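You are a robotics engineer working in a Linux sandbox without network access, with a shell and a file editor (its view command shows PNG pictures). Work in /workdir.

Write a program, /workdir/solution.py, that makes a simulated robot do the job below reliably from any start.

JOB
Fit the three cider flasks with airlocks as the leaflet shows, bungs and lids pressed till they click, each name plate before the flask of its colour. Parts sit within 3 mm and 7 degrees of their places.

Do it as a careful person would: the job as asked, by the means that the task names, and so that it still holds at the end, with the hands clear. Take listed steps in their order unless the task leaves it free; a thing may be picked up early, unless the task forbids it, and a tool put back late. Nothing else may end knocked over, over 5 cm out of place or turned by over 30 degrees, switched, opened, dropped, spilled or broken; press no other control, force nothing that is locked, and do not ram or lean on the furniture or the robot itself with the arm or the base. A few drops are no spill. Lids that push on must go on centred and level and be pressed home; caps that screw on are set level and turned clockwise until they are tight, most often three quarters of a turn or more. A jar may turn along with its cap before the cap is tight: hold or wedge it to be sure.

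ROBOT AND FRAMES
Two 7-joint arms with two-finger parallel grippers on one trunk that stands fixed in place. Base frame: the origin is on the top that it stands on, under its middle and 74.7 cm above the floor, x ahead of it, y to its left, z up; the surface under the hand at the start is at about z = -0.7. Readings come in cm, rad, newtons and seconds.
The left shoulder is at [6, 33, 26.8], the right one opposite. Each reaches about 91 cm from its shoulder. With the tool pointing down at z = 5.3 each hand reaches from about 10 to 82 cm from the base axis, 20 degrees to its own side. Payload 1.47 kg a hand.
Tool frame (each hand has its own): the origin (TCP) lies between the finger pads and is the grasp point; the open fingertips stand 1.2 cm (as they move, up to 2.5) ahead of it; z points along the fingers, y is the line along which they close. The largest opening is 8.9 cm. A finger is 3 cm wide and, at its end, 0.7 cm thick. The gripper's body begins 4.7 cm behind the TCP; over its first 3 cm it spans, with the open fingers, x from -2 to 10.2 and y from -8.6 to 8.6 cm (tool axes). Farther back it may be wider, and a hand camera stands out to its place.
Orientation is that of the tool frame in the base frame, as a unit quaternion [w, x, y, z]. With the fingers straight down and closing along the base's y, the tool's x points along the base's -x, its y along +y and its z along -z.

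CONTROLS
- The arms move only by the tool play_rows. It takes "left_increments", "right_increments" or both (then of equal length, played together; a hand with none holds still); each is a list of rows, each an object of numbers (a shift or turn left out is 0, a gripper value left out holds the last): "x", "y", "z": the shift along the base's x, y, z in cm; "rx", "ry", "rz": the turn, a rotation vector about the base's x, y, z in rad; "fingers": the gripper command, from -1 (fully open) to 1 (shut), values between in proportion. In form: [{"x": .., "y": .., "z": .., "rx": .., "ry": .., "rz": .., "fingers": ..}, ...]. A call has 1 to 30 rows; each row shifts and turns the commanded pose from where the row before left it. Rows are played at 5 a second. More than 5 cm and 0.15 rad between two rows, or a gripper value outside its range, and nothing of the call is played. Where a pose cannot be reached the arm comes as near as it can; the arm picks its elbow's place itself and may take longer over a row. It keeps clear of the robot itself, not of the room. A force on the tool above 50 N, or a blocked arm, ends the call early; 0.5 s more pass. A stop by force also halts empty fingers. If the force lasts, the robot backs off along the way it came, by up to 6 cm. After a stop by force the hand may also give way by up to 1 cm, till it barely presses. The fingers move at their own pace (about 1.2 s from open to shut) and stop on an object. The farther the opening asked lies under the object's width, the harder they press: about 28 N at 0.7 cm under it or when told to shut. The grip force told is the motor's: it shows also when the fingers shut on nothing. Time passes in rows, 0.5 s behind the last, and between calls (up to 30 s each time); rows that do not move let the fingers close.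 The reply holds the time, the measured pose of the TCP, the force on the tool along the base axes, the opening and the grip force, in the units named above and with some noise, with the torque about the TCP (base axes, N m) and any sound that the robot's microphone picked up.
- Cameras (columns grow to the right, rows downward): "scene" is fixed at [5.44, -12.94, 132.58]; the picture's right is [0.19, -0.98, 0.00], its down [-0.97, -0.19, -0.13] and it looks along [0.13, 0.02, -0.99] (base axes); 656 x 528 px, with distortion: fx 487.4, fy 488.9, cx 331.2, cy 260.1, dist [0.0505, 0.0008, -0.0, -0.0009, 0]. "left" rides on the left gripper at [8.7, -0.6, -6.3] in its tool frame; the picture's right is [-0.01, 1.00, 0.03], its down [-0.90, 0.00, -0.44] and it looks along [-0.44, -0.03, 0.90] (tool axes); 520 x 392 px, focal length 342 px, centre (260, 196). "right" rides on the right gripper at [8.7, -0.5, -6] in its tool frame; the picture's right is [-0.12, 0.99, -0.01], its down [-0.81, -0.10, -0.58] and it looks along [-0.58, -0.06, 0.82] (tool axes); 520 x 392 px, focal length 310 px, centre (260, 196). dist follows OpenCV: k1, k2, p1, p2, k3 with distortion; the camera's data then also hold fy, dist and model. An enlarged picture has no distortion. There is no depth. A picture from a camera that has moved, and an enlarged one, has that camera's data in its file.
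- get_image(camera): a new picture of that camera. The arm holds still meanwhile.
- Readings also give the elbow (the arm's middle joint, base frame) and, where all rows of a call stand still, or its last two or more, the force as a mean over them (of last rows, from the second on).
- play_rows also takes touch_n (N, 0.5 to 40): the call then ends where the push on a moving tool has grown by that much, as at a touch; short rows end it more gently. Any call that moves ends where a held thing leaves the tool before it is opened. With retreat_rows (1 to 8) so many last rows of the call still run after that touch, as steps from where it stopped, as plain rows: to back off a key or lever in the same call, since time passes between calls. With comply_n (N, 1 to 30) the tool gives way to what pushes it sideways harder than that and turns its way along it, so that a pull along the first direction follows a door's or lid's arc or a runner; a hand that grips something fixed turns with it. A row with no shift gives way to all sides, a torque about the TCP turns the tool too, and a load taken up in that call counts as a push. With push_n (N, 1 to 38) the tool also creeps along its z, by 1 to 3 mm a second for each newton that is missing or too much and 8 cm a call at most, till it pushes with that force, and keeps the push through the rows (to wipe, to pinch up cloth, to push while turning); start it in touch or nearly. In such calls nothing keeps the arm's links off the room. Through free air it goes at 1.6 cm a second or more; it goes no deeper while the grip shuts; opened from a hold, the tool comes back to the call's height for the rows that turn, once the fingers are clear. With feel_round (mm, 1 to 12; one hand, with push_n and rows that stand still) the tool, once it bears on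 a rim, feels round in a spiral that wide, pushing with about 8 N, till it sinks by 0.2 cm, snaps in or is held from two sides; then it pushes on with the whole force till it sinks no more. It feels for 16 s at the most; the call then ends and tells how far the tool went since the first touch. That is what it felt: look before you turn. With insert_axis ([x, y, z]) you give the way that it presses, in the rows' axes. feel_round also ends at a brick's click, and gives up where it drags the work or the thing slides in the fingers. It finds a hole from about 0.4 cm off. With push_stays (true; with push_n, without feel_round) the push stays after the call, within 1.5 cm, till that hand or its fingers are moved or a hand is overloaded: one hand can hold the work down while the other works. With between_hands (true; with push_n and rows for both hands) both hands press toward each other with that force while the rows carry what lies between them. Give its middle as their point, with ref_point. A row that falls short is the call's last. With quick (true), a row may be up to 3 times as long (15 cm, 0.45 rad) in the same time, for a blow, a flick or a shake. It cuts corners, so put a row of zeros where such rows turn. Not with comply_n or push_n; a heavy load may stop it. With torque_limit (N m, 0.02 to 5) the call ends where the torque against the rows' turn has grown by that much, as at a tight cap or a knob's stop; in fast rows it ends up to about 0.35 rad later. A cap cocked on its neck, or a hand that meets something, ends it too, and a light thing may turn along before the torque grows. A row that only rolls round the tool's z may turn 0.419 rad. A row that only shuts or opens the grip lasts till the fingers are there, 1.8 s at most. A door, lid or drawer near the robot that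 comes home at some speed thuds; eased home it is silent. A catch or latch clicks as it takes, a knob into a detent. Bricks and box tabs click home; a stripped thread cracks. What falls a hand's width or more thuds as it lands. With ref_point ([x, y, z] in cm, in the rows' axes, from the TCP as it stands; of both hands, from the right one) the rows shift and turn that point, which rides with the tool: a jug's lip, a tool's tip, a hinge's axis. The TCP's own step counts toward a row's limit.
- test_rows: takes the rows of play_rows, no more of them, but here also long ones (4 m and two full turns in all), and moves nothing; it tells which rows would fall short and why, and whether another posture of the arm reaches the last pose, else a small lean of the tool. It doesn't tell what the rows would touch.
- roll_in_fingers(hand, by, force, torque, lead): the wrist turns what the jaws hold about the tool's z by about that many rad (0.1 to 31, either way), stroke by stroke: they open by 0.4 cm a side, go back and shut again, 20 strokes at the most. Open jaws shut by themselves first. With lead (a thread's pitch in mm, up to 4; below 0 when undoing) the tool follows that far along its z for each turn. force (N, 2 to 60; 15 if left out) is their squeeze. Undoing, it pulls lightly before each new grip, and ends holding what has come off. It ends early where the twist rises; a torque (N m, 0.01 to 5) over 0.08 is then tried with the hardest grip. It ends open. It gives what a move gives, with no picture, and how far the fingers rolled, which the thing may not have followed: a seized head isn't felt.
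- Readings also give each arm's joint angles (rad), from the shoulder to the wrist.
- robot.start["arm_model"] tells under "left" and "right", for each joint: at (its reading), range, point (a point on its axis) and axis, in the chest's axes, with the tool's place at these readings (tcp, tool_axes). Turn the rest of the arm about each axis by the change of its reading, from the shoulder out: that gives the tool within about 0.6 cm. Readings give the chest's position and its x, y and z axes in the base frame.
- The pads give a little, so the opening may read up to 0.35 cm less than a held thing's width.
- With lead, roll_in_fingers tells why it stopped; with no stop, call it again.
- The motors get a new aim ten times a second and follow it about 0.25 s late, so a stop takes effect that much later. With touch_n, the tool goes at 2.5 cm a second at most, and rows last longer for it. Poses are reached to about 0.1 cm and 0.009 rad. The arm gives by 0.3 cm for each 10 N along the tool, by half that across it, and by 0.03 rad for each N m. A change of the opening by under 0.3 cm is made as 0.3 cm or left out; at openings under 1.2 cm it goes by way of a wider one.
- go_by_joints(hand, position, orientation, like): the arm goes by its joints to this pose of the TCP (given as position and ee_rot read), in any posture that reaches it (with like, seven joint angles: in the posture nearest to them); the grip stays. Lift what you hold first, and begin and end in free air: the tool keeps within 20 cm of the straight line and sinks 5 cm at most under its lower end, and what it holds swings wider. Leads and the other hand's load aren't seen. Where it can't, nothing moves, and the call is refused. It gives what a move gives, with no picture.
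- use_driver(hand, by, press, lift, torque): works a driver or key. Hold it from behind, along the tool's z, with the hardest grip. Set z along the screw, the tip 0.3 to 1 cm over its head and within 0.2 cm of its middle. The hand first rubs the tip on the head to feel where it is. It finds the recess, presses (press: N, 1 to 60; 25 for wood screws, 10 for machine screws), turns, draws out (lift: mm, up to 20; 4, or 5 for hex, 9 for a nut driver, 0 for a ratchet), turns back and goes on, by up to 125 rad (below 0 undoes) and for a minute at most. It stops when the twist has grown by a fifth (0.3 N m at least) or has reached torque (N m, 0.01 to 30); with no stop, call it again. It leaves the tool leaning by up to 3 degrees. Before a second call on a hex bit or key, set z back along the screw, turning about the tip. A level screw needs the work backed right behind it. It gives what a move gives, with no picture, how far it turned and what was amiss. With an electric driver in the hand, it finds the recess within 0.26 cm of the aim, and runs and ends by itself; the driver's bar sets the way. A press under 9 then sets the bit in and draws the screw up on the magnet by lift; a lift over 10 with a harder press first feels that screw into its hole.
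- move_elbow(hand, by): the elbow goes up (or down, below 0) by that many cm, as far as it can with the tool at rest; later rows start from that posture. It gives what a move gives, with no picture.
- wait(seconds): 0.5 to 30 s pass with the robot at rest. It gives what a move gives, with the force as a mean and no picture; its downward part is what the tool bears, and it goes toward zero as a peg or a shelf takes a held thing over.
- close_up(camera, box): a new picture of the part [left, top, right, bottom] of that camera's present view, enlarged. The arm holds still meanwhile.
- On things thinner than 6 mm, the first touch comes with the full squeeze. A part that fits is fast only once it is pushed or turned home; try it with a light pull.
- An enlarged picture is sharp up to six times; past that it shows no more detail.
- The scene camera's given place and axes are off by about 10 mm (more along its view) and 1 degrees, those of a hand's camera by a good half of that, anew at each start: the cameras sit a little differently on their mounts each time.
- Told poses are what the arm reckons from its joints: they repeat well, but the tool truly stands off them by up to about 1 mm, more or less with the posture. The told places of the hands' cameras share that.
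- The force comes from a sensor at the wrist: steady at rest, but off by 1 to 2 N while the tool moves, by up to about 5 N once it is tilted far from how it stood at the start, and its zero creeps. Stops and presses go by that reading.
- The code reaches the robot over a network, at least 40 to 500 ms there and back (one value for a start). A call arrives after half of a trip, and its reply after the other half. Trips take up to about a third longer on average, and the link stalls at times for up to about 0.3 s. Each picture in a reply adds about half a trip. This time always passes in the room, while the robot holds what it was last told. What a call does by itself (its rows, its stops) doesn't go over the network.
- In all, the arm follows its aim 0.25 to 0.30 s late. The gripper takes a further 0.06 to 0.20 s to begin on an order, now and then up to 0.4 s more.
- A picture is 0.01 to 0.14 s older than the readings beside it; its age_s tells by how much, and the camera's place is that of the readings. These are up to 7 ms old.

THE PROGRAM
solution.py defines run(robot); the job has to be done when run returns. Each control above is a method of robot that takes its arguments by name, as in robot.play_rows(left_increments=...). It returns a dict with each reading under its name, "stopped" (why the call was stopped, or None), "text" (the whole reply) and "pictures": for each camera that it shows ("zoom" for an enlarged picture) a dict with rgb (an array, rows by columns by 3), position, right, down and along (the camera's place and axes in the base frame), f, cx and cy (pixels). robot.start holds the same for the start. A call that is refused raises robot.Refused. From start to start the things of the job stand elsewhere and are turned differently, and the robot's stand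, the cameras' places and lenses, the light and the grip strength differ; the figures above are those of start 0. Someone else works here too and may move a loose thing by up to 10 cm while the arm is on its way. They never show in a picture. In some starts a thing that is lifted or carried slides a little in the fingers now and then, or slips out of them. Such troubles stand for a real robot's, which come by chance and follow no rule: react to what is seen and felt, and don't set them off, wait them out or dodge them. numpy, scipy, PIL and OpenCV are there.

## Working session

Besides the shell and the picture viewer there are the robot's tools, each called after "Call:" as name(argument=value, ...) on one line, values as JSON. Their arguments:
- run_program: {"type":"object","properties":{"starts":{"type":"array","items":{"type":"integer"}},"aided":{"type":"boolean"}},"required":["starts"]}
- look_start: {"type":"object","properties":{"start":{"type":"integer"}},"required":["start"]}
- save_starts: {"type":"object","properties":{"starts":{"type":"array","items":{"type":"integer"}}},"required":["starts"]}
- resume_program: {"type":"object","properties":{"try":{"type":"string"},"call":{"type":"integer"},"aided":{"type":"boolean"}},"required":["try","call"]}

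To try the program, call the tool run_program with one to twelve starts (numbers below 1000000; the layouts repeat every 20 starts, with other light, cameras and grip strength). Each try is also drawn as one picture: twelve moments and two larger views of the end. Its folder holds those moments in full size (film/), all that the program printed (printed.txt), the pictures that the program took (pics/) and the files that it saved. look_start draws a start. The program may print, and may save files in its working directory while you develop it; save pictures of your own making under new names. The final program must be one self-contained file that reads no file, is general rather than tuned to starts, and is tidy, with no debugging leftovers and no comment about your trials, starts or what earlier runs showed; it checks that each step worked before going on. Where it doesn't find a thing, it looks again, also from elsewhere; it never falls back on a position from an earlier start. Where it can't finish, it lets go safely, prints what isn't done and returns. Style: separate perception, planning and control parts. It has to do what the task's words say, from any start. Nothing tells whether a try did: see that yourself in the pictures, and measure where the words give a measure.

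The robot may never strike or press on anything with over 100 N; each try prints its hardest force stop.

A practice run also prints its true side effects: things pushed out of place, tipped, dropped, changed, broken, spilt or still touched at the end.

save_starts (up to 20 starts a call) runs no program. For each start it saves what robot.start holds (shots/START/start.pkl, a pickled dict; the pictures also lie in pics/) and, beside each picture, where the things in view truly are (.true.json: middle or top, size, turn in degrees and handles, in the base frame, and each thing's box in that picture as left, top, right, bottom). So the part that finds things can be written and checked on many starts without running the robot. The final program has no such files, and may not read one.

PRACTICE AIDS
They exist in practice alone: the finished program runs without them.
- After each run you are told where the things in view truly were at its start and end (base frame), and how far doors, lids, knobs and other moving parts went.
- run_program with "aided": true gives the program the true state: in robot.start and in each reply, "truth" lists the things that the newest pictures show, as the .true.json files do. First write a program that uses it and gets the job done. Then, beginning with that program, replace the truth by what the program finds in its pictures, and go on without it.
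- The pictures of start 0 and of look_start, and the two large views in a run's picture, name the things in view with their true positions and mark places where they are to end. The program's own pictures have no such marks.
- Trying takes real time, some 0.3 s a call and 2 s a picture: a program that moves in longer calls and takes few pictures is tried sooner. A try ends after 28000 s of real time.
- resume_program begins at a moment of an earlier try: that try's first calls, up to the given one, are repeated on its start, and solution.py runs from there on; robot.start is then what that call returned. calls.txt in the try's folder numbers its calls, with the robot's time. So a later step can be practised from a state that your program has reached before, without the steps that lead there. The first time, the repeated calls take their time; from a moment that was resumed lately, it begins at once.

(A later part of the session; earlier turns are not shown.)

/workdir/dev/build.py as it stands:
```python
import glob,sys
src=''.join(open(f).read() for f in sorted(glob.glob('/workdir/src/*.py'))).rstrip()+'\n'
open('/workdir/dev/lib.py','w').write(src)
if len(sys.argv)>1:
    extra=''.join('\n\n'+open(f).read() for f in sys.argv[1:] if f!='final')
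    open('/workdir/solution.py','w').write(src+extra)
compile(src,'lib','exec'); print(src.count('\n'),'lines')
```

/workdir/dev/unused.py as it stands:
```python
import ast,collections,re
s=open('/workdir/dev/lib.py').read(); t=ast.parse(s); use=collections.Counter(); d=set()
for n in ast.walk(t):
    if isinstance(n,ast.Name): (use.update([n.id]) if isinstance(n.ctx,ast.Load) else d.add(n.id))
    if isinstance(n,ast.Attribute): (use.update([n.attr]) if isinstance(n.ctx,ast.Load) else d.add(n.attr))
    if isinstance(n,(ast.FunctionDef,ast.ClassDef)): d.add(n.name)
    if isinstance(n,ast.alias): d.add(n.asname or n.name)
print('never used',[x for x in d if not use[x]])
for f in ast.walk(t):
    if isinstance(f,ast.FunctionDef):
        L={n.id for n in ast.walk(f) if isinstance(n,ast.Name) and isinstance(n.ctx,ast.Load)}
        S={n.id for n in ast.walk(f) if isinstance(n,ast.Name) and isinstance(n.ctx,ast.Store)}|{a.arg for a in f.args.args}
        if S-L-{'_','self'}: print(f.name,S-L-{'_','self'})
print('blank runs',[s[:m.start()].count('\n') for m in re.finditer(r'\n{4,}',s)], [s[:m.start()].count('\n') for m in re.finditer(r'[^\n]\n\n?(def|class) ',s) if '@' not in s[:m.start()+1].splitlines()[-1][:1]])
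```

```bash
cd /workdir; cat src/30_planning.py
```

```text
# ======================================================================================
# Planning: free space and the ways through it
# ======================================================================================

CRUISE_LEVEL = 31.0  # over the table; nothing on it is taller, and all long moves stay above it
CRUISE_SLACK = 0.3  # how far from their limits the joints stay in long moves
WORK_SLACK = 0.12
LOOK_BACK = 9.5  # how far the hand stands off to see past its fingers
HAND_MARGIN = 0.25
LINK_MARGIN = 1.5
SELF_MARGIN = 2.5  # the robot stops an arm that comes nearer to itself
FAR = 5.0  # clearances are not told apart beyond this


def gaps(spheres, others):
    """The least distance between two sets of spheres, for each of many pairs of sets."""
    here, there = spheres[..., :3], others[..., :3]
    squares = (length(here) ** 2)[..., None] + (length(there) ** 2)[..., None, :]
    apart = np.sqrt(np.maximum(squares - 2 * here @ np.swapaxes(there, -1, -2), 0))
    return (apart - spheres[..., 3:] - others[..., None, :, 3]).min(axis=(-1, -2))


def lookout(arm, heading, pitch):
    """A high, compact posture, turned inward by heading, its camera tipped outward by pitch."""
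    shoulder, elbow = -0.1, 1.0
    wrist = np.pi - shoulder - elbow - np.radians(pitch) + np.arcsin(arm.mount[0, 2])
    return np.array([np.radians(heading), shoulder, 0, elbow, 0, wrist, 0])


@dataclass(eq=False)
class Visit:
    """A way down from cruise level: by a pose to look from, and one straight above the goal."""

    arm: Arm
    entry_posture: np.ndarray
    entry: np.ndarray
    look: np.ndarray
    above: np.ndarray
    goal: np.ndarray
    cost: float

    def moved(self, motion):
        return replace(self, look=motion @ self.look, above=motion @ self.above, goal=motion @ self.goal)


class Space:
    """The room that one arm has, with its fingers at one or more openings and perhaps a load."""

    def __init__(self, world, arm, other_arm, openings, load=None, ignore=()):
        self.arm, self.table, self.things = arm, world.table, world.things(but=ignore)
        self.hand = np.vstack([hand_spheres(opening, arm.mount) for opening in np.atleast_1d(openings)])
        self.load = np.pad(load.corners, ((0, 0), (0, 1))) if load else np.empty((0, 4))
        self.load = self.load[::1 + len(self.load) // 30]
        self.robot = np.vstack([MAST - (0, 0, 0, SELF_MARGIN - LINK_MARGIN), other_arm])
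        self.things += [Thing(ARM_GUARD, thing.pose) for thing in self.things if thing.shape is ARM_FOOT]

    def from_things(self, spheres):
        centres, radii = spheres[..., :3].reshape(-1, 3), spheres[..., 3].ravel()
        clear = np.full(len(centres), FAR)
        for thing in self.things:
            near = np.flatnonzero(length(centres - thing.middle) < thing.radius + radii + FAR)
            if len(near):
                clear[near] = np.minimum(clear[near], thing.distance(centres[near]) - radii[near])
        return clear.reshape(spheres.shape[:-1]).min(axis=-1, initial=FAR)

    def height(self, spheres):
        return (spheres[..., 2] - spheres[..., 3]).min(axis=-1) - self.table

    def hand_room(self, tools):
        """The clearance that the hand has to spare at each tool pose."""
        hand = carried_spheres(tools, self.hand)
        return np.minimum(self.from_things(hand) - HAND_MARGIN, FAR * self.height(hand))

    def laden_hand(self, tools):
        return carried_spheres(tools, np.vstack([self.hand, self.load]))

    def laden_room(self, tools):
        return self.from_things(self.laden_hand(tools)) - HAND_MARGIN

    def arm_room(self, postures):
        """The clearance that the links have to spare, and the whole arm from the robot itself."""
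        links, hand = self.arm.link_spheres(postures), self.laden_hand(self.arm.tool_at(postures))
        joints = np.concatenate([[joint] * len(row) for joint, row in LINKS])
        moving = links[:, joints > 0]
        own = np.min([gaps(hand, links[:, joints < 5]), gaps(links[:, joints > 3], links[:, joints < 2]),
                      gaps(hand, self.robot), gaps(moving, self.robot)], axis=0)
        return np.minimum(own - SELF_MARGIN, np.minimum(self.from_things(moving), self.height(moving)) - LINK_MARGIN)

    def cruise_room(self, postures):
        """As arm_room, for a hand and forearm that also have to stay above the cruise level."""
        forearm = self.arm.link_spheres(postures)[:, -11:]
        outer = np.concatenate([self.laden_hand(self.arm.tool_at(postures)), forearm], axis=1)
        return np.min([self.arm_room(postures) - 1.0, self.from_things(outer) - LINK_MARGIN,
                       self.height(outer) - CRUISE_LEVEL], axis=0)

    def effort(self, postures, start):
        """How awkward each posture is, and how far from a start."""
        travel = np.abs(postures - start) @ (0.25, 0.15, 0.25, 0.1, 0.2, 0.1, 0.08)
        twist = 0.3 * np.abs(postures[:, [2, 4]]).sum(axis=1) + 3 * ramp(postures[:, 1], -0.7, -1.4)
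        strain = ramp(self.arm.slack(postures), 0.7, 0.0) + 2 * ramp(postures[:, 3], 1.0, 0.4)
        return travel + twist + strain + sum(4 * ramp(length(postures - bad), 0.9, 0.3) for bad in self.arm.shunned)

    def stand_offs(self, tools, distance):
        """For each tool pose, one farther back along the fingers, swerving if need be, and the room on the way."""
        backs, room = tools.copy(), np.full(len(tools), -FAR)
        for swerve in (0, 0.3 * Y, -0.3 * Y, 0.4 * X, -0.4 * X):
            tight = np.flatnonzero(room < 0.5)
            if len(tight):
                ends = tools[tight] @ shifted(distance * (swerve - Z))
                gained = self.laden_room(np.linspace(tools[tight], ends, 6)[1:]).min(axis=0)
                better = gained > room[tight] + 0.1
                backs[tight[better]], room[tight[better]] = ends[better], gained[better]
        return backs, room

    def visit(self, tools, lift, start):
        """The easiest visit to any of some tool poses, or None."""
        tools = tools[self.hand_room(tools) > 0]
        if not len(tools):
            return None
        aboves = shifted(lift * Z) @ tools
        looks, room = self.stand_offs(aboves, LOOK_BACK - lift)
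        room = np.minimum(room, self.hand_room(np.linspace(tools, aboves, 3)).min(axis=0))
        free = np.flatnonzero(room > 0)
        postures, index = self.arm.solve(tools[free], swivels=16)
        index = free[index]
        costs = self.effort(postures, start) + ramp(room, 1.0, 0.0)[index]
        order = np.argsort(costs)[:150]
        order = order[(self.arm.slack(postures[order]) > WORK_SLACK) & (self.arm_room(postures[order]) > 0)]
        for _ in range(min(len(order), 6)):
            best, which = order[0], index[order[0]]
            way_out = self.way_out(postures[best], tools[which], aboves[which], looks[which])
            if way_out:
                entry, posture = way_out
                cost = (costs[best] + self.effort(posture[None], start)[0]) / 2
                return Visit(self.arm, posture, entry, looks[which], aboves[which], tools[which], cost)
            order = order[length(postures[order] - postures[best]) > 0.5]
            if not len(order):
                break
        return None

    def followed(self, posture, poses):
        """The posture at the end of a row of tool poses, if the arm has room all along it."""
        postures = self.arm.follow(posture, poses)
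        if postures is None or self.arm.slack(postures).min() < WORK_SLACK or self.arm_room(postures).min() < 0:
            return None
        return postures[-1] if np.abs(np.diff([posture, *postures], axis=0)).max() < 0.4 else None

    def way_out(self, posture, goal, above, look):
        """A tool pose at cruise level that straight moves lead to from a goal, and the posture there."""
        posture = self.followed(posture, straight_line(goal, above, 3.0) + straight_line(above, look, 3.0))
        if posture is None:
            return None
        outward = unit((look[:3, 3] - self.arm.shoulder) * (1, 1, 0))
        rise = max(CRUISE_LEVEL + 1.0 - self.height(self.laden_hand(look)), 0.0)
        for out, aside in ((0, 0), (-10, 0), (12, 0), (-20, 0), (22, 0), (8, 20), (8, -20), (-8, 28), (-8, -28)):
            entry = shifted(out * outward + aside * np.cross(Z, outward) + rise * Z) @ look
            poses = np.array(straight_line(look, entry, 3.0))
            if self.laden_room(poses).min() > HAND_MARGIN:
                end = self.followed(posture, poses)
                if end is not None and self.cruises(end[None])[0]:
                    return entry, end
        return None

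    def at_ease(self, postures):
        """Whether each posture keeps well away from the joints' limits and from a stretched elbow."""
        return (self.arm.slack(postures) > CRUISE_SLACK) & (postures[..., 1] > -1.1) & (postures[..., 3] > 0.75)

    def cruises(self, postures):
        """Whether each posture is fit to begin or end a long move."""
        return self.at_ease(postures) & (self.cruise_room(postures) > 0)

    def viewpoints(self, target, direction, distance, upward=np.zeros(3)):
        """Postures at cruise level, best first, from which the camera sees a target.

        They are near the wanted direction and distance, with the picture's top towards upward.
        """
        dome = [np.cos(lean) * Z + np.sin(lean) * level_direction(full_circle(10)) for lean in (0.2, 0.5, 0.8)]
        rays = np.vstack([unit(direction + 1e-3), *dome])
        eyes = target + distance * np.vstack([rays, 1.25 * rays])
        blocked = np.any([thing.hides(target, eyes) & (thing.distance(target[None]) > 1) for thing in self.things], 0)
        x, y, z = unit(target - eyes).T
        aimed = shifted(eyes) @ turned(Z, np.arctan2(y, x)) @ turned(Y, np.arccos(z))
        cameras = (aimed[:, None] @ turned(Z, full_circle(12))).reshape(-1, 4, 4)
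        tools = cameras @ inverse(self.arm.mount)
        astray = 5 * length(rays - rays[0])
        costs = np.repeat(np.concatenate([astray, astray + 0.6]) + 3 * blocked, 12)
        costs += cameras[:, :3, 1] @ upward + 2 * ramp(tools[:, 2, 2], -0.7, 0.0)
        costs += 10 * (self.height(self.laden_hand(tools)) < CRUISE_LEVEL)
        postures, index = self.arm.solve(tools, swivels=8)
        postures = postures[np.argsort(costs[index] + self.effort(postures, self.arm.posture))[:400]]
        postures = postures[self.cruises(postures)]
        eyes = (self.arm.tool_at(postures) @ self.arm.mount)[:, :3, 3]
        sights = np.insert(np.linspace(eyes, target, 12, axis=1)[:, 3:], 3, 4.0, axis=2)
        hidden = np.minimum(gaps(sights, self.arm.link_spheres(postures)), gaps(sights, self.robot)) < 0
        return postures[np.argsort(hidden, kind="stable")]

    def detours(self, start, goal, count=500):
        """Postures at cruise level by way of which a joint motion might go, the nearest first."""
        chance, tucked = np.random.default_rng(0), lookout(self.arm, 0, -15)
        tucked[[0, 6]] = (start + goal)[[0, 6]] / 2
        vias = chance.dirichlet((1, 1, 0.5), count) @ [start, goal, tucked]
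        vias += np.linspace(0, 1.2, count)[:, None] * chance.normal(size=(count, 7))
        vias = vias[self.cruises(vias)]
        return vias[np.argsort(length(vias - start) ** 2 + length(vias - goal) ** 2)]

    def routes(self, start, goal, trail=()):
        """Rows of postures from start to goal with free joint motions between them, the most direct first.

        The last ones begin by going back along the arm's trail; an empty hand can pass where it has come.
        """
        def is_free(here, there, leeway=0.0):
            sweep = np.linspace(here, there, 2 + int(np.abs(there - here).max() / 0.08))
            return self.cruise_room(sweep).min() >= needed - leeway

        needed = min(0.0, self.cruise_room(np.array([start, goal])).min() - 0.2)
        if is_free(start, goal):
            yield self.stops(start, goal)
        firsts, lasts = [], []
        for via in self.detours(start, goal):
            chains = []
            if is_free(start, via):
                firsts.append(via)
                chains = [[via, last] for last in lasts]
            if is_free(via, goal):
                lasts.append(via)
                chains = [[via] if first is via else [first, via] for first in firsts]
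            for chain in sorted(chains, key=lambda chain: length(chain[-1] - chain[0]))[:4]:
                if is_free(chain[0], chain[-1]):
                    yield [stop for leg in itertools.pairwise([start, *chain, goal]) for stop in self.stops(*leg)]
                    break
        for count, earlier in enumerate(trail):
            if is_free(start, earlier, FAR * (earlier is trail[-1] and not len(self.load))):
                yield from (self.stops(start, earlier) + route for route in self.routes(earlier, goal, trail[:count]))
                break

    def is_roundabout(self, start, goal):
        """Whether the way from one posture to another is much longer than the straight one, if there is any."""
        route = next(self.routes(start, goal), None)
        return not route or length(np.diff([start, *route], axis=0)).sum() > length(goal - start) + 1.0

    def stops(self, start, goal):
        """Cuts a joint motion into pieces in which the tool stays near the straight line."""
        shares = np.linspace(0, 1, 9)
        for count in range(1, 8):
            stops = np.linspace(start, goal, count + 1)
            track = self.arm.tool_at(np.linspace(stops[:-1], stops[1:], len(shares)))[..., :3, 3]
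            chord = track[0] + shares[:, None, None] * (track[-1] - track[0])
            sag = np.minimum(track[0], track[-1])[:, 2] - track[..., 2]
            if length(track - chord).max() < 14 and sag.max() < 3:
                break
        return list(stops[1:])


def parking(world, arm):
    """The lookout that is turned as far outward as the wall allows."""
    postures = np.array([lookout(arm, heading, -15) for heading in range(50, -81, -10)])
    room = Space(world, arm, MAST, FULL_OPENING).cruise_room(postures)
    best = np.argmax(np.minimum(room, 0))
    return postures[best + np.cumprod(room[best + 1:] > 0).sum()]


def working_space(world, arms, arm, openings, **details):
    """The room that an arm has while the other one is parked."""
    other = arms[arm is arms[0]]
    return Space(world, arm, other.spheres(other.parking), openings, **details)


# ======================================================================================
# Planning: grasps and transfers
# ======================================================================================

PICK_PLAY = 1.3  # how much wider than a part the fingers open to come down on it
PLACE_PLAY = 0.7  # and to leave it
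LOWEST_GRIP = 0.3  # how near to the table they come


@dataclass(eq=False)
class Grasp:
    """A tool pose in the frame of a part, and the part's width there."""

    pose: np.ndarray
    width: float
    cost: float


@dataclass(eq=False)
class Transfer:
    """How one arm takes a part to its seat or, if there is none, to another place on the bench."""

    part: Thing
    grasp: Grasp
    pick: Visit
    place: Visit
    seat: Thing = None

    @property
    def cost(self):
        return self.grasp.cost + self.pick.cost + self.place.cost


def fingertip_place(grip, scale, lean, reach):
    """Where in a part's xz plane the fingertips come, so that no corner of them is more than reach past its axis."""
    x, z = PAD_WIDTH * (2 * lean / np.pi - 0.5) - grip.aside, grip.low * scale
    if reach < FAR:
        x = min(x, reach - PAD_WIDTH * np.cos(lean))
        z = max(z + min(x, 0) * np.tan(lean), LOWEST_GRIP)
    return np.array([x, 0, z]) + PAD_WIDTH / 2 * np.array([np.cos(lean), 0, np.sin(lean)])


def grasps(part):
    """Ways to hold a part, the tool leaning about the line along which it closes; the easiest come first.

    They come from the part's top, unless it stands on that.
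    """
    kind, found = part.shape, []
    frame, grips, reaches, widest = np.eye(4), kind.grips, [FAR], kind.solids[0].corners
    if not is_upright(part):
        grips = [grip for grip in grips if grip.width > 0.95 * np.ptp(widest[:, 0])]
        reaches = [widest[:, 1].max() * part.scale - LOWEST_GRIP]
    if part.pose[2, 2] < -0.5:
        frame = shifted(kind.height * part.scale * Z) @ turned(X, np.pi)
        grips = [Grip(grips[0].width, kind.height - widest[:, 2].max() + LOWEST_GRIP, np.pi / 2)]
    elif 0.6 < reaches[0] < FAR:
        reaches.append(0.6)
    tilts = np.radians(np.linspace(-90, 90, 13 if kind.is_round else 25))
    for grip, tilt, reach in itertools.product(grips, tilts, reaches):
        lean, width = abs(tilt), grip.width * part.scale
        tip = fingertip_place(grip, part.scale, lean, reach) * (np.sign(tilt), 1, 1)
        pose = turned(Z, grip.spin) @ shifted(tip) @ turned(Y, np.pi - tilt) @ shifted(-fingertip(width) * Z)
        low_camera = max(tilt, 0) * (6 if width < EDGE_ON_WIDTH else 1.5)
        cost = 0.5 * lean + 1.2 * lean ** 2 + low_camera + grip.cost + (reach < reaches[0])
        found.append(Grasp(frame @ pose, width, cost))
    return sorted(found, key=lambda grasp: grasp.cost)


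def closings(part):
    """A part's widths, each with the frames about its widest solid whose y runs across it there, more or less level."""
    kind = part.shape
    frame = part.pose @ shifted(part.scale * kind.solids[0].frame[:3, 3])
    ends = part.pose @ shifted(part.scale * kind.middle) @ turned(X, [-np.pi / 2, np.pi / 2])
    spins = [full_circle(24)] if kind.is_round else [full_circle(2), full_circle(2) + np.pi / 2]
    for frames in [frame @ turned(Z, spin) for spin in spins] + [ends]:
        width = np.ptp(part.corners @ frames[0, :3, 1])
        frames = frames[np.abs(frames[:, 2, 1]) < 0.45]
        if len(frames) and width + PICK_PLAY < FULL_OPENING:
            yield width, frames


def pinches(part, bite):
    """A part's widths, each with many tool poses in which the pads reach over it by at least some bite."""
    solid, floor = part.shape.solids[0], part.corners[:, 2].min() + LOWEST_GRIP
    core = np.mgrid[-1:1:5j, -1:1:5j, -1:1:5j].reshape(3, -1).T * solid.half * (Z if solid.is_round else 1)
    core = np.unique(part.to_world(carried(solid.frame, core)), axis=0)
    offsets = [(x, 0, z) for x in (0, -0.6, 0.6, -1.2, 1.2, -2.6, 2.6) for z in (1.0, 0.4, -0.6, -1.5)]
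    for width, frames in closings(part):
        tips = (frames[:, None, None] @ turned(Y, full_circle(24))[:, None] @ shifted(offsets)).reshape(-1, 4, 4)
        tips = tips[tips[:, 2, 2] < -0.2]
        lowest = tips[:, 2, 3] - np.abs(tips[:, 2, :2]) @ (PAD_WIDTH / 2, (width + PICK_PLAY) / 2 + 0.7)
        tips = tips @ shifted(np.outer(np.maximum(floor - lowest, 0) / tips[:, 2, 2], Z))
        x, _, z = carried(inverse(tips), core).T
        tips = tips[np.minimum(PAD_WIDTH / 2 - np.abs(x), -z).max(axis=0) > bite]
        yield width, np.random.default_rng(0).permutation(tips)[:800] @ shifted(-fingertip(width) * Z)


def spun(part):
    """The poses that all put a part in the same place; in one of them its y is level."""
    if not part.shape.is_round:
        return part.pose @ turned(Z, full_circle(2))
    return part.pose @ turned(Z, np.arctan2(part.pose[2, 1], part.pose[2, 0]) + full_circle(24))


def nearest_spin(part, other):
    """Of the poses that put a part in the same place, the one nearest to the pose of another."""
    relative = inverse(part.pose) @ other.pose
    spin = np.arctan2(relative[1, 0] - relative[0, 1], relative[0, 0] + relative[1, 1])
    return part.pose @ turned(Z, spin if part.shape.is_round else np.pi * np.round(spin / np.pi))


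def free_spots(world, arms):
    """Roomy places on the bench within easy reach, the best first."""
    spots = world.bench_grid(4.0).reshape(-1, 3)
    room = np.min([thing.distance(spots) for thing in world.things()] + [length(spots) - 10], axis=0)
    reaches = np.array([length((spots - arm.shoulder)[:, :2]) for arm in arms])
    awkward = ramp(reaches, 60, 85) + ramp(reaches, 35, 15)
    costs = awkward.mean(axis=0) + 2 * awkward.min(axis=0)
    costs += 3 * ramp(room, 14, 4) + length(spots - world.rack.middle) / 60
    for _ in range(8):
        best = spots[np.argmin(costs + 100 * (room < 6))]
        costs[length(spots - best) < 12] = np.inf
        yield best


def bench_visits(world, arms, opening, height):
    """Visits that bring upright fingers to a height over free places on the bench."""
    upright = turned(Z, full_circle(12)) @ turned(Y, np.pi)
    for spot in free_spots(world, arms):
        tools = shifted(spot + (height + fingertip(opening)) * Z) @ upright
        for arm in sorted(arms, key=lambda arm: length(arm.shoulder - world.rack.middle)):
            if visit := working_space(world, arms, arm, opening).visit(tools, 1.0, arm.posture):
                yield visit


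class Planner:
    """Plans how one part is moved."""

    def __init__(self, world, arms, part):
        self.world, self.arms, self.part = world, arms, part
        self.holds = [(arm, grasp) for grasp in grasps(part) for arm in arms]
        self.pick_here = cache(lambda arm, grasp: self.pick(arm, grasp, spun(part)))

    def visit(self, arm, grasp, poses, play, lift, start):
        load, openings = replace(self.part, pose=inverse(grasp.pose)), (grasp.width, grasp.width + play)
        space = working_space(self.world, self.arms, arm, openings, load=load, ignore=[self.part])
        return space.visit(poses @ grasp.pose, lift, start)

    def pick(self, arm, grasp, poses):
        on_table = self.part.corners[:, 2].min() < self.world.table + 1 and self.part.shape.is_round
        return self.visit(arm, grasp, poses, PICK_PLAY, 0.8 + (0 if on_table else self.part.shape.depth), arm.posture)

    def place(self, arm, grasp, poses, start):
        return self.visit(arm, grasp, poses, PLACE_PLAY, self.part.shape.depth + 1.3, start)

    def transfer(self, poses):
        """The easiest way to take the part to any of some poses in one grasp, or None."""
        best = None
        for arm, grasp in self.holds:
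            if best and grasp.cost + 1.0 > best.cost:
                break
            pick = self.pick_here(arm, grasp)
            place = pick and self.place(arm, grasp, poses, pick.entry_posture)
            if place and (not best or grasp.cost + pick.cost + place.cost < best.cost):
                best = Transfer(self.part, grasp, pick, place)
        return best

    def to_seat(self, seat):
        transfer = self.transfer(shifted(seat.shape.let_go * Z) @ spun(seat))
        return transfer and replace(transfer, seat=seat)

    def seating_grasps(self, seat):
        """The easiest few arms and grasps with which the part could be put into a seat."""
        poses = shifted(seat.shape.let_go * Z) @ spun(seat)
        able = ((arm, grasp) for grasp in grasps(seat) for arm in self.arms
                if self.place(arm, grasp, poses, arm.posture))
        return list(itertools.islice(able, 3))

    def to_bench(self, attitude, onward):
        """A transfer that rests the part on the bench so that one of some arms and grasps can take it on, or None."""
        if not any(self.pick_here(arm, grasp) for arm, grasp in self.holds):
            return None
        rested = resting(self.part.shape, self.part.scale, attitude, 0.0)
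        for spot in free_spots(self.world.without(self.part), self.arms):
            poses = shifted(spot) @ turned(Z, full_circle(12)) @ rested.pose
            handy = [spun(replace(rested, pose=pose))[::2] for pose in poses
                     if any(self.pick(arm, grasp, pose[None]) for arm, grasp in onward)]
            if handy and (transfer := self.transfer(np.vstack(handy))):
                return transfer
        return None

    def towards(self, seat):
        """The first transfer on the part's way to a seat: it is stood up or, failing that, laid on its side."""
        kind, onward = seat.shape, self.seating_grasps(seat)
        lying = resting(kind, seat.scale, turned(Y if kind.is_round else -X, np.radians(kind.tilts[0])), 0.0)
        righting = [grasp for grasp in grasps(lying) if 0.4 < -grasp.pose[2, 2] < 0.8]
        return onward and (self.to_bench(np.eye(4), onward)
                           or self.to_bench(lying.pose, list(itertools.product(self.arms, righting))))

    def into_the_open(self):
        """A transfer that takes the part out of a tight place by whatever can be got hold of, or None."""
        part = self.part
        rested = resting(part.shape, part.scale, part.pose, 0.0)
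        for bite, arm in itertools.product((0.9, 0.3), self.arms):
            for width, tools in pinches(part, bite):
                space = working_space(self.world, self.arms, arm, (width, width + PICK_PLAY), ignore=[part])
                pick = space.visit(tools, 0.8, arm.posture)
                for spot in free_spots(self.world.without(part), self.arms) if pick else ():
                    grasp = Grasp(inverse(part.pose) @ pick.goal, width, 0.0)
                    poses = shifted(spot) @ turned(Z, full_circle(12)) @ rested.pose
                    if place := self.place(arm, grasp, poses, pick.entry_posture):
                        return Transfer(part, grasp, pick, place)
        return None


def next_transfer(world, arms, seat):
    """What to move next so as to fill a seat: a part for it, straight or by way of the bench, or a part in its way."""
    def plans():
        yield from (Planner(world, arms, part).to_seat(seat) for part in parts)
        yield from (Planner(world, arms, part).towards(seat) for part in parts)
        for part, other in itertools.product(parts, world.parts(*AIRLOCK)):
            if other is not part and length(other.middle - [part.middle, seat.middle]).min() < 15:
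                unhindered = Planner(world.without(other), arms, part)
                if unhindered.to_seat(seat) or unhindered.towards(seat):
                    yield Planner(world, arms, other).to_bench(np.eye(4), [(arm, grasps(other)[0]) for arm in arms])
        for planner in (Planner(world, arms, part) for part in parts):
            yield planner.seating_grasps(seat) and planner.into_the_open()

    parts = sorted(world.parts(seat.shape), key=lambda part: world.rack.to_local(part.middle)[0])
    parts = [part for part in parts if length(part.middle - seat.middle) < 4] or parts
    return next(filter(None, plans()), None)
```

```bash
cd /workdir; python dev/unused.py; python dev/build.py final; awk 'length>120' solution.py | wc -l; grep -n "open(\|import \|print(" solution.py; cp solution.py tmp/final_047.py; rm -rf tmp/src_047; cp -r src tmp/src_047
```

```text
never used ['run', '_', '__init__']
blank runs [] []
2521 lines
0
7:import itertools
8:from contextlib import suppress
9:from dataclasses import dataclass, field, replace
10:from functools import cache, cached_property
12:import cv2
13:import numpy as np
14:from scipy.spatial.transform import Rotation
1892:    def into_the_open(self):
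1919:            yield planner.seating_grasps(seat) and planner.into_the_open()
2475:            print(f"Setback: {setback}.")
2511:        print("Not done: " + ", ".join(undone) + "." if undone else "All three flasks are fitted.")
2519:        print(f"Giving up: {setback}.")
```

Call:
run_program(starts=[140,141,142,143,144,145,146,147,148,149])

```text
start 140: the program ran to its end; ended at 777 s after 501 calls; force stops 0; side effects: none; picture: runs/047_start140/film.png
truly, at the start (base frame, cm): airlock cup middle [12.2, 18.9, 3.5], turned -90.0 degrees; airlock bell middle [51.9, -3.9, 1.3], turned 164.0 degrees; red name plate middle [46.0, -51.7, 2.4], turned 125.0 degrees; airlock cup middle [20.2, 29.0, 3.5], turned -64.0 degrees; airlock bell middle [20.0, 3.9, 1.3], turned 67.0 degrees; yellow name plate middle [50.8, -58.5, 2.4], turned 124.0 degrees; airlock cup middle [40.7, 14.2, 3.5], turned -90.0 degrees; airlock bell middle [47.5, -73.9, 1.3], turned -81.0 degrees; green name plate middle [55.7, -65.3, 2.4], turned 125.0 degrees; rubber bung middle [44.6, 23.0, 0.9], turned 4.0 degrees; airlock lid middle [61.2, -28.2, 0.6], turned 39.0 degrees; rubber bung middle [50.4, 15.3, 0.9], turned -137.0 degrees; airlock lid middle [39.5, 5.9, 0.6], turned 137.0 degrees; rubber bung middle [65.4, -35.4, 0.9], turned 60.0 degrees; airlock lid middle [63.3, -53.6, 0.6], turned -141.0 degrees; airlock rest middle [28.9, 11.3, 0.8], turned -80.0 degrees
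truly, at the end (base frame, cm): airlock cup middle [37.4, -9.1, 21.3], turned -141.0 degrees; airlock bell middle [37.5, -9.1, 23.8], turned 175.0 degrees; red name plate middle [27.1, -10.9, 2.3], turned -80.0 degrees; airlock cup middle [39.8, -22.3, 21.3], turned 110.0 degrees; airlock bell middle [39.8, -22.2, 23.8], turned 17.0 degrees; yellow name plate middle [29.5, -24.2, 2.3], turned -80.0 degrees; airlock cup middle [42.2, -35.4, 21.3], turned -155.0 degrees; green name plate middle [31.8, -37.3, 2.3], turned -79.0 degrees; rubber bung middle [39.8, -22.3, 18.3], turned -45.0 degrees; airlock lid middle [37.4, -9.1, 25.5], turned 63.0 degrees; rubber bung middle [37.4, -9.1, 18.3], turned -172.0 degrees; airlock lid middle [39.8, -22.3, 25.5], turned 13.0 degrees; rubber bung middle [42.1, -35.4, 18.3], turned 56.0 degrees; airlock lid middle [42.2, -35.4, 25.5], turned -133.0 degrees
Setback: the bell has been moved.
All three flasks are fitted.

start 141: the program ran to its end; ended at 815 s after 488 calls; force stops 0; side effects: none; picture: runs/047_start141/film.png
truly, at the start (base frame, cm): airlock cup middle [55.6, 42.5, 2.8], turned -101.0 degrees; airlock bell middle [72.9, 31.9, 0.9], turned 159.0 degrees; red name plate middle [26.1, 6.6, 1.9], turned -155.0 degrees; airlock cup middle [92.1, 47.8, 2.8], turned 39.0 degrees; airlock bell middle [65.8, 58.3, 0.9], turned 160.0 degrees; yellow name plate middle [13.1, 0.5, 1.9], turned -155.0 degrees; airlock cup middle [86.5, 63.5, 2.8], turned -115.0 degrees; airlock bell middle [75.7, 16.0, 0.9], turned 0.0 degrees; green name plate middle [19.6, 3.5, 1.9], turned 25.0 degrees; rubber bung middle [21.0, 18.9, 0.6], turned -36.0 degrees; airlock lid middle [63.1, 9.6,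 0.4], turned 86.0 degrees; airlock lid middle [9.9, -12.1, 0.4], turned -27.0 degrees; rubber bung middle [82.5, 25.0, 0.6], turned -158.0 degrees; airlock lid middle [46.4, -3.4, 0.4], turned 74.0 degrees; slotted block middle [19.6, 3.5, 0.0], turned -155.0 degrees
truly, at the end (base frame, cm): airlock cup middle [36.8, 16.5, 18.2], turned -131.0 degrees; red name plate middle [52.0, 36.1, 1.8], turned 32.0 degrees; airlock cup middle [56.7, 28.3, 18.2], turned -78.0 degrees; yellow name plate middle [42.1, 30.3, 1.8], turned 31.0 degrees; airlock cup middle [46.8, 22.5, 18.2], turned 95.0 degrees; airlock bell middle [36.9, 16.7, 20.4], turned -15.0 degrees; green name plate middle [32.2, 24.3, 1.8], turned 31.0 degrees; rubber bung middle [56.7, 28.4, 15.6], turned 11.0 degrees; airlock lid middle [46.8, 22.5, 21.8], turned 87.0 degrees; rubber bung middle [36.8, 16.6, 15.6], turned 25.0 degrees; airlock lid middle [36.8, 16.5, 21.8], turned 31.0 degrees; rubber bung middle [46.7, 22.5, 15.6], turned -172.0 degrees; airlock lid middle [56.7, 28.3, 21.8], turned 105.0 degrees
Setback: the bell has been moved.
All three flasks are fitted.

start 142: the program ran to its end; ended at 929 s after 536 calls; force stops 0; side effects: none; picture: runs/047_start142/film.png
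truly, at the start (base frame, cm): airlock cup middle [34.3, 22.4, 3.4], turned -179.0 degrees; airlock bell middle [21.8, -58.5, 1.3], turned 177.0 degrees; red name plate middle [37.6, -53.7, 2.4], turned 69.0 degrees; airlock cup middle [33.4, 4.7, 1.5], turned 88.0 degrees; airlock bell middle [12.3, 16.4, 1.3], turned 148.0 degrees; yellow name plate middle [34.8, -60.8, 2.4], turned -111.0 degrees; airlock cup middle [19.7, -6.1, 1.5], turned 109.0 degrees; airlock bell middle [13.2, -1.7, 1.3], turned 71.0 degrees; green name plate middle [32.1, -68.0, 2.4], turned -111.0 degrees; rubber bung middle [43.3, -8.6, 1.0], turned 88.0 degrees; airlock lid middle [46.1, -31.3, 0.7], turned 120.0 degrees; rubber bung middle [9.8, -73.8, 1.0], turned -36.0 degrees; airlock lid middle [28.9, -76.4, 0.7], turned 178.0 degrees; rubber bung middle [0.7, 10.0, 1.0], turned 127.0 degrees; airlock lid middle [44.9, -77.3, 0.7], turned -91.0 degrees; leaflet middle [57.8, 10.0, 13.2], turned -82.0 degrees
truly, at the end (base frame, cm): airlock cup middle [27.3, -28.8, 19.7], turned 155.0 degrees; airlock bell middle [27.9, -41.2, 22.1], turned -151.0 degrees; red name plate middle [16.9, -17.1, 2.3], turned 94.0 degrees; airlock cup middle [26.5, -16.5, 19.7], turned -26.0 degrees; airlock bell middle [27.3, -28.9, 22.1], turned -132.0 degrees; yellow name plate middle [17.6, -29.4, 2.3], turned 93.0 degrees; airlock cup middle [28.1, -41.1, 19.7], turned 3.0 degrees; green name plate middle [18.5, -41.7, 2.3], turned 94.0 degrees; rubber bung middle [26.5, -16.5, 16.9], turned 86.0 degrees; airlock lid middle [27.3, -28.8, 23.6], turned 65.0 degrees; rubber bung middle [28.1, -41.1, 16.9], turned 25.0 degrees; airlock lid middle [26.5, -16.5, 23.6], turned -89.0 degrees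; rubber bung middle [27.3, -28.8, 16.9], turned 72.0 degrees; airlock lid middle [28.1, -41.1, 23.6], turned 153.0 degrees
Setback: the bell has left the fingers.
All three flasks are fitted.

start 143: the program ran to its end; ended at 793 s after 505 calls; force stops 0; side effects: none; picture: runs/047_start143/film.png
truly, at the start (base frame, cm): airlock cup middle [9.4, 4.9, 3.6], turned 150.0 degrees; airlock bell middle [46.5, 4.6, 1.6], turned 153.0 degrees; red name plate middle [15.3, -76.7, 2.7], turned 73.0 degrees; airlock cup middle [42.5, -27.6, 3.6], turned 42.0 degrees; airlock bell middle [46.6, -15.1, 1.6], turned 132.0 degrees; yellow name plate middle [17.5, -69.6, 2.7], turned 73.0 degrees; airlock cup middle [37.2, 3.6, 1.8], turned -94.0 degrees; airlock bell middle [19.3, 8.9, 1.6], turned 164.0 degrees; green name plate middle [19.6, -62.4, 2.7], turned -109.0 degrees; rubber bung middle [44.8, -36.3, 1.3], turned -66.0 degrees; airlock lid middle [50.1, 12.5, 1.1], turned -168.0 degrees; rubber bung middle [46.1, -45.2, 1.3], turned 66.0 degrees; airlock lid middle [41.1, -1.5, 1.1], turned -128.0 degrees; rubber bung middle [34.3, -68.4, 1.3], turned 104.0 degrees; airlock lid middle [41.1, -59.1, 1.1], turned 13.0 degrees; leaflet middle [65.8, -1.6, 14.2], turned -96.0 degrees
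truly, at the end (base frame, cm): airlock cup middle [29.9, -21.2, 19.6], turned 161.0 degrees; airlock bell middle [30.0, -21.2, 21.9], turned 129.0 degrees; red name plate middle [20.5, -20.4, 2.6], turned 85.0 degrees; airlock cup middle [27.6, -45.2, 19.6], turned -87.0 degrees; yellow name plate middle [19.4, -32.2, 2.6], turned -96.0 degrees; airlock cup middle [28.8, -33.1, 19.6], turned 144.0 degrees; green name plate middle [18.2, -44.3, 2.6], turned -95.0 degrees; rubber bung middle [28.8, -33.2, 16.9], turned -11.0 degrees; airlock lid middle [28.8, -33.1, 23.4], turned 142.0 degrees; rubber bung middle [29.9, -21.2, 16.9], turned 107.0 degrees; airlock lid middle [29.9, -21.2, 23.4], turned -154.0 degrees; rubber bung middle [27.6, -45.1, 16.9], turned 126.0 degrees; airlock lid middle [27.6, -45.2, 23.4], turned 25.0 degrees
Setback: the cup has been moved.
All three flasks are fitted.

start 144: the program ran to its end; ended at 829 s after 475 calls; force stops 0; side effects: none; picture: runs/047_start144/film.png
truly, at the start (base frame, cm): airlock cup middle [47.2, -5.6, 3.4], turned 6.0 degrees; airlock bell middle [44.7, 19.4, 1.3], turned 87.0 degrees; red name plate middle [34.4, -62.8, 2.4], turned 96.0 degrees; airlock cup middle [47.6, 2.6, 3.4], turned -165.0 degrees; airlock bell middle [27.1, -59.7, 1.3], turned -77.0 degrees; yellow name plate middle [35.5, -70.6, 2.4], turned 98.0 degrees; airlock cup middle [15.3, 3.6, 3.4], turned 36.0 degrees; airlock bell middle [20.5, 13.1, 1.3], turned 114.0 degrees; green name plate middle [36.6, -78.4, 2.4], turned -82.0 degrees; rubber bung middle [48.4, -16.2, 1.0], turned -119.0 degrees; airlock lid middle [46.9, -22.3, 0.7], turned -31.0 degrees; rubber bung middle [49.8, -47.7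, 1.0], turned 174.0 degrees; airlock lid middle [34.8, 23.7, 0.7], turned -149.0 degrees; rubber bung middle [52.1, -64.2, 1.0], turned -92.0 degrees; airlock lid middle [54.8, -25.3, 0.7], turned 96.0 degrees; airlock rest middle [31.3, 8.3, 0.9], turned -76.0 degrees
truly, at the end (base frame, cm): airlock cup middle [37.0, -41.0, 20.3], turned -36.0 degrees; airlock bell middle [36.3, -28.3, 22.7], turned 44.0 degrees; red name plate middle [25.8, -16.1, 2.3], turned 92.0 degrees; airlock cup middle [35.7, -15.6, 20.3], turned 168.0 degrees; yellow name plate middle [26.4, -28.7, 2.3], turned -87.0 degrees; airlock cup middle [36.4, -28.2, 20.3], turned -37.0 degrees; airlock bell middle [35.7, -15.6, 22.7], turned 74.0 degrees; green name plate middle [27.0, -41.4, 2.3], turned 93.0 degrees; rubber bung middle [36.3, -28.3, 17.5], turned -132.0 degrees; airlock lid middle [35.7, -15.6, 24.3], turned -12.0 degrees; rubber bung middle [35.7, -15.6, 17.5], turned -137.0 degrees; airlock lid middle [36.4, -28.2, 24.3], turned 154.0 degrees; rubber bung middle [37.0, -41.0, 17.5], turned -72.0 degrees; airlock lid middle [37.0, -41.0, 24.3], turned 63.0 degrees
All three flasks are fitted.

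start 145: the program ran to its end; ended at 958 s after 552 calls; force stops 0; side effects: none; picture: runs/047_start145/film.png
truly, at the start (base frame, cm): airlock cup middle [9.1, 0.7, 3.4], turned 140.0 degrees; red name plate middle [16.7, -67.7, 2.3], turned 58.0 degrees; airlock cup middle [43.5, -27.6, 3.4], turned 90.0 degrees; airlock bell middle [29.0, -51.3, 1.2], turned -41.0 degrees; yellow name plate middle [21.2, -61.0, 2.3], turned 57.0 degrees; airlock cup middle [30.3, -4.6, 3.4], turned 132.0 degrees; airlock bell middle [12.2, 11.8, 1.2], turned -62.0 degrees; green name plate middle [12.3, -74.5, 2.3], turned 57.0 degrees; rubber bung middle [39.5, 7.8, 0.9], turned -5.0 degrees; airlock lid middle [37.1, -13.6, 0.6], turned 116.0 degrees; rubber bung middle [33.2, -45.8, 0.9], turned 119.0 degrees; airlock lid middle [38.8, 0.2, 0.6], turned -101.0 degrees; rubber bung middle [47.2, -6.1, 0.9], turned -27.0 degrees; airlock lid middle [39.0, -55.1, 0.6], turned 101.0 degrees; leaflet middle [63.1, 2.9, 12.5], turned -98.0 degrees; airlock rest middle [23.6, 1.7, 0.8], turned -100.0 degrees
truly, at the end (base frame, cm): airlock cup middle [23.1, -32.2, 20.5], turned 146.0 degrees; red name plate middle [14.7, -18.0, 2.2], turned -97.0 degrees; airlock cup middle [21.3, -45.0, 20.5], turned 53.0 degrees; airlock bell middle [24.8, -19.3, 23.0], turned 148.0 degrees; yellow name plate middle [21.0, -60.9, 2.3], turned 57.0 degrees; airlock cup middle [24.8, -19.3, 20.5], turned 126.0 degrees; green name plate middle [11.3, -43.7, 2.2], turned 82.0 degrees; rubber bung middle [23.0, -32.2, 17.7], turned -41.0 degrees; airlock lid middle [24.8, -19.3, 24.6], turned 126.0 degrees; rubber bung middle [21.3, -45.0, 17.7], turned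 109.0 degrees; airlock lid middle [23.1, -32.2, 24.6], turned -141.0 degrees; rubber bung middle [24.8, -19.3, 17.7], turned -47.0 degrees; airlock lid middle [21.3, -45.0, 24.6], turned 93.0 degrees
Setback: the fingers have not closed on the bell.
Setback: the bell has left the fingers.
Setback: the bell has left the fingers.
Setback: the lid has been moved.
Not done: the name plate of the middle flask.

start 146: the program ran to its end; ended at 881 s after 494 calls; force stops 0; side effects: none; picture: runs/047_start146/film.png
truly, at the start (base frame, cm): airlock cup middle [52.0, 15.4, 3.4], turned 28.0 degrees; airlock bell middle [9.7, -4.5, 1.4], turned 102.0 degrees; red name plate middle [39.0, -57.2, 2.4], turned 87.0 degrees; airlock cup middle [18.2, -16.3, 3.4], turned 9.0 degrees; airlock bell middle [23.2, -65.4, 1.4], turned -43.0 degrees; yellow name plate middle [38.6, -64.5, 2.4], turned -93.0 degrees; airlock cup middle [42.9, 3.8, 3.4], turned 71.0 degrees; airlock bell middle [32.5, 26.9, 1.4], turned 178.0 degrees; green name plate middle [38.2, -71.8, 2.4], turned -93.0 degrees; rubber bung middle [52.1, -47.4, 1.1], turned -85.0 degrees; airlock lid middle [47.9, -4.5, 0.9], turned -71.0 degrees; rubber bung middle [49.8, -59.6, 1.1], turned 72.0 degrees; airlock lid middle [57.5, -18.3, 0.9], turned -110.0 degrees; rubber bung middle [36.1, 10.3, 1.1], turned -135.0 degrees; airlock lid middle [58.1, -64.8, 0.9], turned 150.0 degrees; leaflet middle [67.6, 19.9, 13.6], turned -83.0 degrees
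truly, at the end (base frame, cm): airlock cup middle [38.0, -24.2, 19.0], turned -9.0 degrees; airlock bell middle [36.6, -12.6, 21.2], turned 126.0 degrees; red name plate middle [27.4, -13.8, 2.3], turned -83.0 degrees; airlock cup middle [39.5, -35.9, 18.9], turned 31.0 degrees; yellow name plate middle [28.8, -25.3, 2.3], turned -83.0 degrees; airlock cup middle [36.5, -12.6, 19.0], turned 49.0 degrees; green name plate middle [30.3, -37.0, 2.3], turned 98.0 degrees; rubber bung middle [36.5, -12.6, 16.3], turned -32.0 degrees; airlock lid middle [38.0, -24.2, 22.6], turned -98.0 degrees; rubber bung middle [39.4, -35.9, 16.3], turned 95.0 degrees; airlock lid middle [36.5, -12.6, 22.6], turned -89.0 degrees; rubber bung middle [38.0, -24.2, 16.3], turned 179.0 degrees; airlock lid middle [39.5, -35.9, 22.6], turned 173.0 degrees
Setback: the yellow name plate has left the fingers.
All three flasks are fitted.

start 147: the program ran to its end; ended at 790 s after 489 calls; force stops 0; side effects: none; picture: runs/047_start147/film.png
truly, at the start (base frame, cm): airlock cup middle [36.4, 9.9, 2.8], turned 82.0 degrees; airlock bell middle [14.1, 17.3, 0.8], turned 115.0 degrees; red name plate middle [47.6, -50.6, 1.8], turned 87.0 degrees; airlock cup middle [36.0, 15.4, 1.1], turned 71.0 degrees; airlock bell middle [10.2, -1.9, 0.8], turned 173.0 degrees; yellow name plate middle [47.2, -57.8, 1.8], turned 87.0 degrees; airlock cup middle [49.0, -8.2, 2.8], turned 1.0 degrees; airlock bell middle [27.6, -47.7, 0.8], turned 138.0 degrees; green name plate middle [46.9, -65.1, 1.8], turned 87.0 degrees; rubber bung middle [62.2, -17.5, 0.5], turned -67.0 degrees; airlock lid middle [72.4, -36.7, 0.3], turned 100.0 degrees; rubber bung middle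 [59.1, -6.9, 0.5], turned 36.0 degrees; airlock lid middle [50.4, 3.5, 0.3], turned -79.0 degrees; rubber bung middle [45.8, 18.0, 0.5], turned 69.0 degrees; airlock lid middle [65.0, -50.8, 0.3], turned -72.0 degrees; airlock rest middle [26.0, 18.4, 0.4], turned -103.0 degrees
truly, at the end (base frame, cm): airlock cup middle [37.6, -9.2, 18.3], turned 64.0 degrees; airlock bell middle [39.9, -20.6, 20.5], turned 55.0 degrees; red name plate middle [28.6, -11.0, 1.7], turned -79.0 degrees; airlock cup middle [39.9, -20.6, 18.3], turned 12.0 degrees; yellow name plate middle [30.9, -22.5, 1.7], turned -79.0 degrees; airlock cup middle [42.2, -32.1, 18.3], turned 125.0 degrees; green name plate middle [33.2, -33.9, 1.7], turned -79.0 degrees; rubber bung middle [42.2, -32.1, 15.7], turned -86.0 degrees; airlock lid middle [37.6, -9.2, 21.9], turned 147.0 degrees; rubber bung middle [37.5, -9.2, 15.7], turned 49.0 degrees; airlock lid middle [39.9, -20.6, 21.9], turned -94.0 degrees; rubber bung middle [39.9, -20.6, 15.7], turned 35.0 degrees; airlock lid middle [42.2, -32.1, 21.9], turned -60.0 degrees
Setback: the cup has been moved.
All three flasks are fitted.

start 148: the program ran to its end; ended at 842 s after 524 calls; force stops 0; side effects: none; picture: runs/047_start148/film.png
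truly, at the start (base frame, cm): airlock cup middle [43.0, 35.0, 3.6], turned 62.0 degrees; airlock bell middle [52.1, -3.1, 1.6], turned 22.0 degrees; red name plate middle [41.8, -40.9, 2.6], turned 101.0 degrees; airlock cup middle [11.7, 20.3, 3.6], turned 70.0 degrees; airlock bell middle [23.6, 34.7, 1.6], turned 9.0 degrees; yellow name plate middle [40.4, -33.5, 2.6], turned -79.0 degrees; airlock cup middle [47.9, 25.8, 3.6], turned 85.0 degrees; airlock bell middle [13.7, 11.4, 1.6], turned -69.0 degrees; green name plate middle [38.9, -26.2, 2.6], turned 103.0 degrees; rubber bung middle [54.0, -34.9, 1.3], turned 5.0 degrees; airlock lid middle [46.9, -19.7, 1.0], turned -117.0 degrees; rubber bung middle [26.2, 51.3, 1.3], turned -19.0 degrees; airlock lid middle [51.3, 9.7, 1.0], turned -158.0 degrees; rubber bung middle [42.7, -48.1, 1.3], turned -37.0 degrees; airlock lid middle [40.3, 23.3, 1.0], turned -71.0 degrees; airlock rest middle [33.3, 37.2, 1.2], turned -90.0 degrees
truly, at the end (base frame, cm): airlock cup middle [35.0, 0.0, 19.6], turned 14.0 degrees; airlock bell middle [34.3, -12.0, 21.9], turned 33.0 degrees; red name plate middle [26.4, 12.7, 2.5], turned -94.0 degrees; airlock cup middle [34.2, -12.0, 19.6], turned 127.0 degrees; yellow name plate middle [25.7, 0.7, 2.5], turned 86.0 degrees; airlock cup middle [35.8, 12.0, 19.6], turned 70.0 degrees; green name plate middle [24.9, -11.3, 2.5], turned -94.0 degrees; rubber bung middle [35.8, 12.0, 16.9], turned 58.0 degrees; airlock lid middle [34.2, -12.0, 23.4], turned -123.0 degrees; rubber bung middle [35.0, 0.0, 16.9], turned -114.0 degrees; airlock lid middle [35.8, 12.0, 23.4], turned -175.0 degrees; rubber bung middle [34.2, -12.0, 16.9], turned 19.0 degrees; airlock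 lid middle [35.0, 0.0, 23.4], turned -109.0 degrees
Setback: the bell has left the fingers.
Setback: the left hand is held up 0.6 cm from its aim.
Setback: the left hand is held up 0.3 cm from its aim.
All three flasks are fitted.

start 149: the program ran to its end; ended at 895 s after 575 calls; force stops 0; side effects: none; picture: runs/047_start149/film.png
truly, at the start (base frame, cm): airlock cup middle [2.8, 19.4, 4.2], turned 75.0 degrees; airlock bell middle [36.7, 4.2, 1.9], turned -86.0 degrees; red name plate middle [66.5, -58.5, 3.1], turned 127.0 degrees; airlock cup middle [46.2, -5.9, 4.2], turned 26.0 degrees; airlock bell middle [48.7, 0.7, 1.9], turned 41.0 degrees; yellow name plate middle [61.4, -51.8, 3.1], turned 127.0 degrees; airlock cup middle [32.1, 23.9, 4.2], turned 54.0 degrees; airlock bell middle [19.4, 22.9, 1.9], turned 66.0 degrees; green name plate middle [56.3, -45.1, 3.1], turned 127.0 degrees; rubber bung middle [27.1, 9.6, 1.6], turned -145.0 degrees; airlock lid middle [64.3, -35.9, 1.3], turned 155.0 degrees; rubber bung middle [50.9, -14.5, 1.6], turned 64.0 degrees; airlock lid middle [37.5, 14.4, 1.3], turned 126.0 degrees; rubber bung middle [48.4, -48.7, 1.6], turned -155.0 degrees; airlock lid middle [71.5, -34.5, 1.3], turned -99.0 degrees; leaflet middle [50.7, 27.2, 13.5], turned -56.0 degrees
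truly, at the end (base frame, cm): airlock cup middle [40.0, -18.6, 22.1], turned -9.0 degrees; airlock bell middle [47.8, -29.8, 24.7], turned 26.0 degrees; red name plate middle [23.5, -13.5, 3.0], turned 124.0 degrees; airlock cup middle [47.7, -29.8, 22.1], turned -3.0 degrees; airlock bell middle [32.3, -7.5, 24.7], turned 18.0 degrees; yellow name plate middle [31.3, -24.7, 3.0], turned -55.0 degrees; airlock cup middle [32.3, -7.5, 22.1], turned 15.0 degrees; airlock bell middle [40.0, -18.6, 24.7], turned 11.0 degrees; green name plate middle [38.9, -35.8, 3.0], turned -55.0 degrees; rubber bung middle [40.0, -18.6, 19.1], turned 174.0 degrees; airlock lid middle [32.3, -7.5, 26.4], turned -149.0 degrees; rubber bung middle [32.3, -7.5, 19.1], turned 83.0 degrees; airlock lid middle [40.0, -18.6, 26.4], turned 86.0 degrees; rubber bung middle [47.7, -29.7, 19.1], turned -137.0 degrees; airlock lid middle [47.7, -29.8, 26.4], turned -101.0 degrees
Setback: the bell has been moved.
Setback: the bell has left the fingers.
Setback: the bell is not home.
All three flasks are fitted.
```

```bash
cd /workdir; ls runs/047_start145 runs/047_start145/film; head -c 1500 runs/047_start145/calls.txt
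```

```text
runs/047_start145:
calls.txt
film
film.png
pics
printed.txt
solution.py

runs/047_start145/film:
00_0s.png
01_24s.png
02_86s.png
03_123s.png
04_175s.png
05_220s.png
06_313s.png
07_390s.png
08_538s.png
09_664s.png
10_867s.png
11_958s.png
1 3.7 s go_by_joints
2 3.8 s get_image
3 7.5 s go_by_joints
4 7.6 s get_image
5 12.6 s go_by_joints
6 12.7 s get_image
7 15.2 s go_by_joints
8 17.5 s go_by_joints
9 17.6 s get_image
10 24.2 s go_by_joints
11 26.3 s go_by_joints
12 28.2 s go_by_joints
13 28.3 s get_image
14 30.2 s go_by_joints
15 30.3 s get_image
16 33.1 s go_by_joints
17 33.2 s get_image
18 36.0 s go_by_joints
19 36.1 s get_image
20 39.1 s go_by_joints
21 42.1 s go_by_joints
22 44.4 s go_by_joints
23 44.5 s get_image
24 47.8 s go_by_joints
25 47.9 s get_image
26 50.3 s go_by_joints
27 50.4 s get_image
28 53.6 s go_by_joints
29 53.7 s get_image
30 86.2 s go_by_joints
31 89.2 s go_by_joints
32 89.3 s get_image
33 99.4 s go_by_joints
34 101.5 s play_rows
35 103.8 s go_by_joints
36 106.1 s play_rows
37 110.6 s play_rows
38 112.6 s play_rows
39 114.0 s play_rows
40 116.3 s play_rows
41 123.2 s go_by_joints
42 123.3 s get_image
43 126.2 s go_by_joints
44 126.4 s get_image
45 131.3 s go_by_joints
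46 135.4 s play_rows
47 138.9 s go_by_joints
48 141.2 s play_rows
49 141.3 s get_image
50 145.1 s play_rows
51 145.2 s get_image
52 146.4 s play_rows
53 147.9 s play_rows
54 149.6 s play_rows
55 150.4 s play_rows
56 151.8 s play_rows
57 154.1 s play_rows
58 156.5 s go_by_joints
59 158.5 s go_by_joints
60 160.8 s play_rows
61 162.0 s play_rows
62 164.5 s play_rows
63 166.0 s play_rows
64 166.9 s play_rows
65 168.3 s play_rows
66 168.4 s get_image
67 169.4 s play_rows
68 170.5 s play_rows
69 171.4 s play_rows
70 173.7 s play_
```

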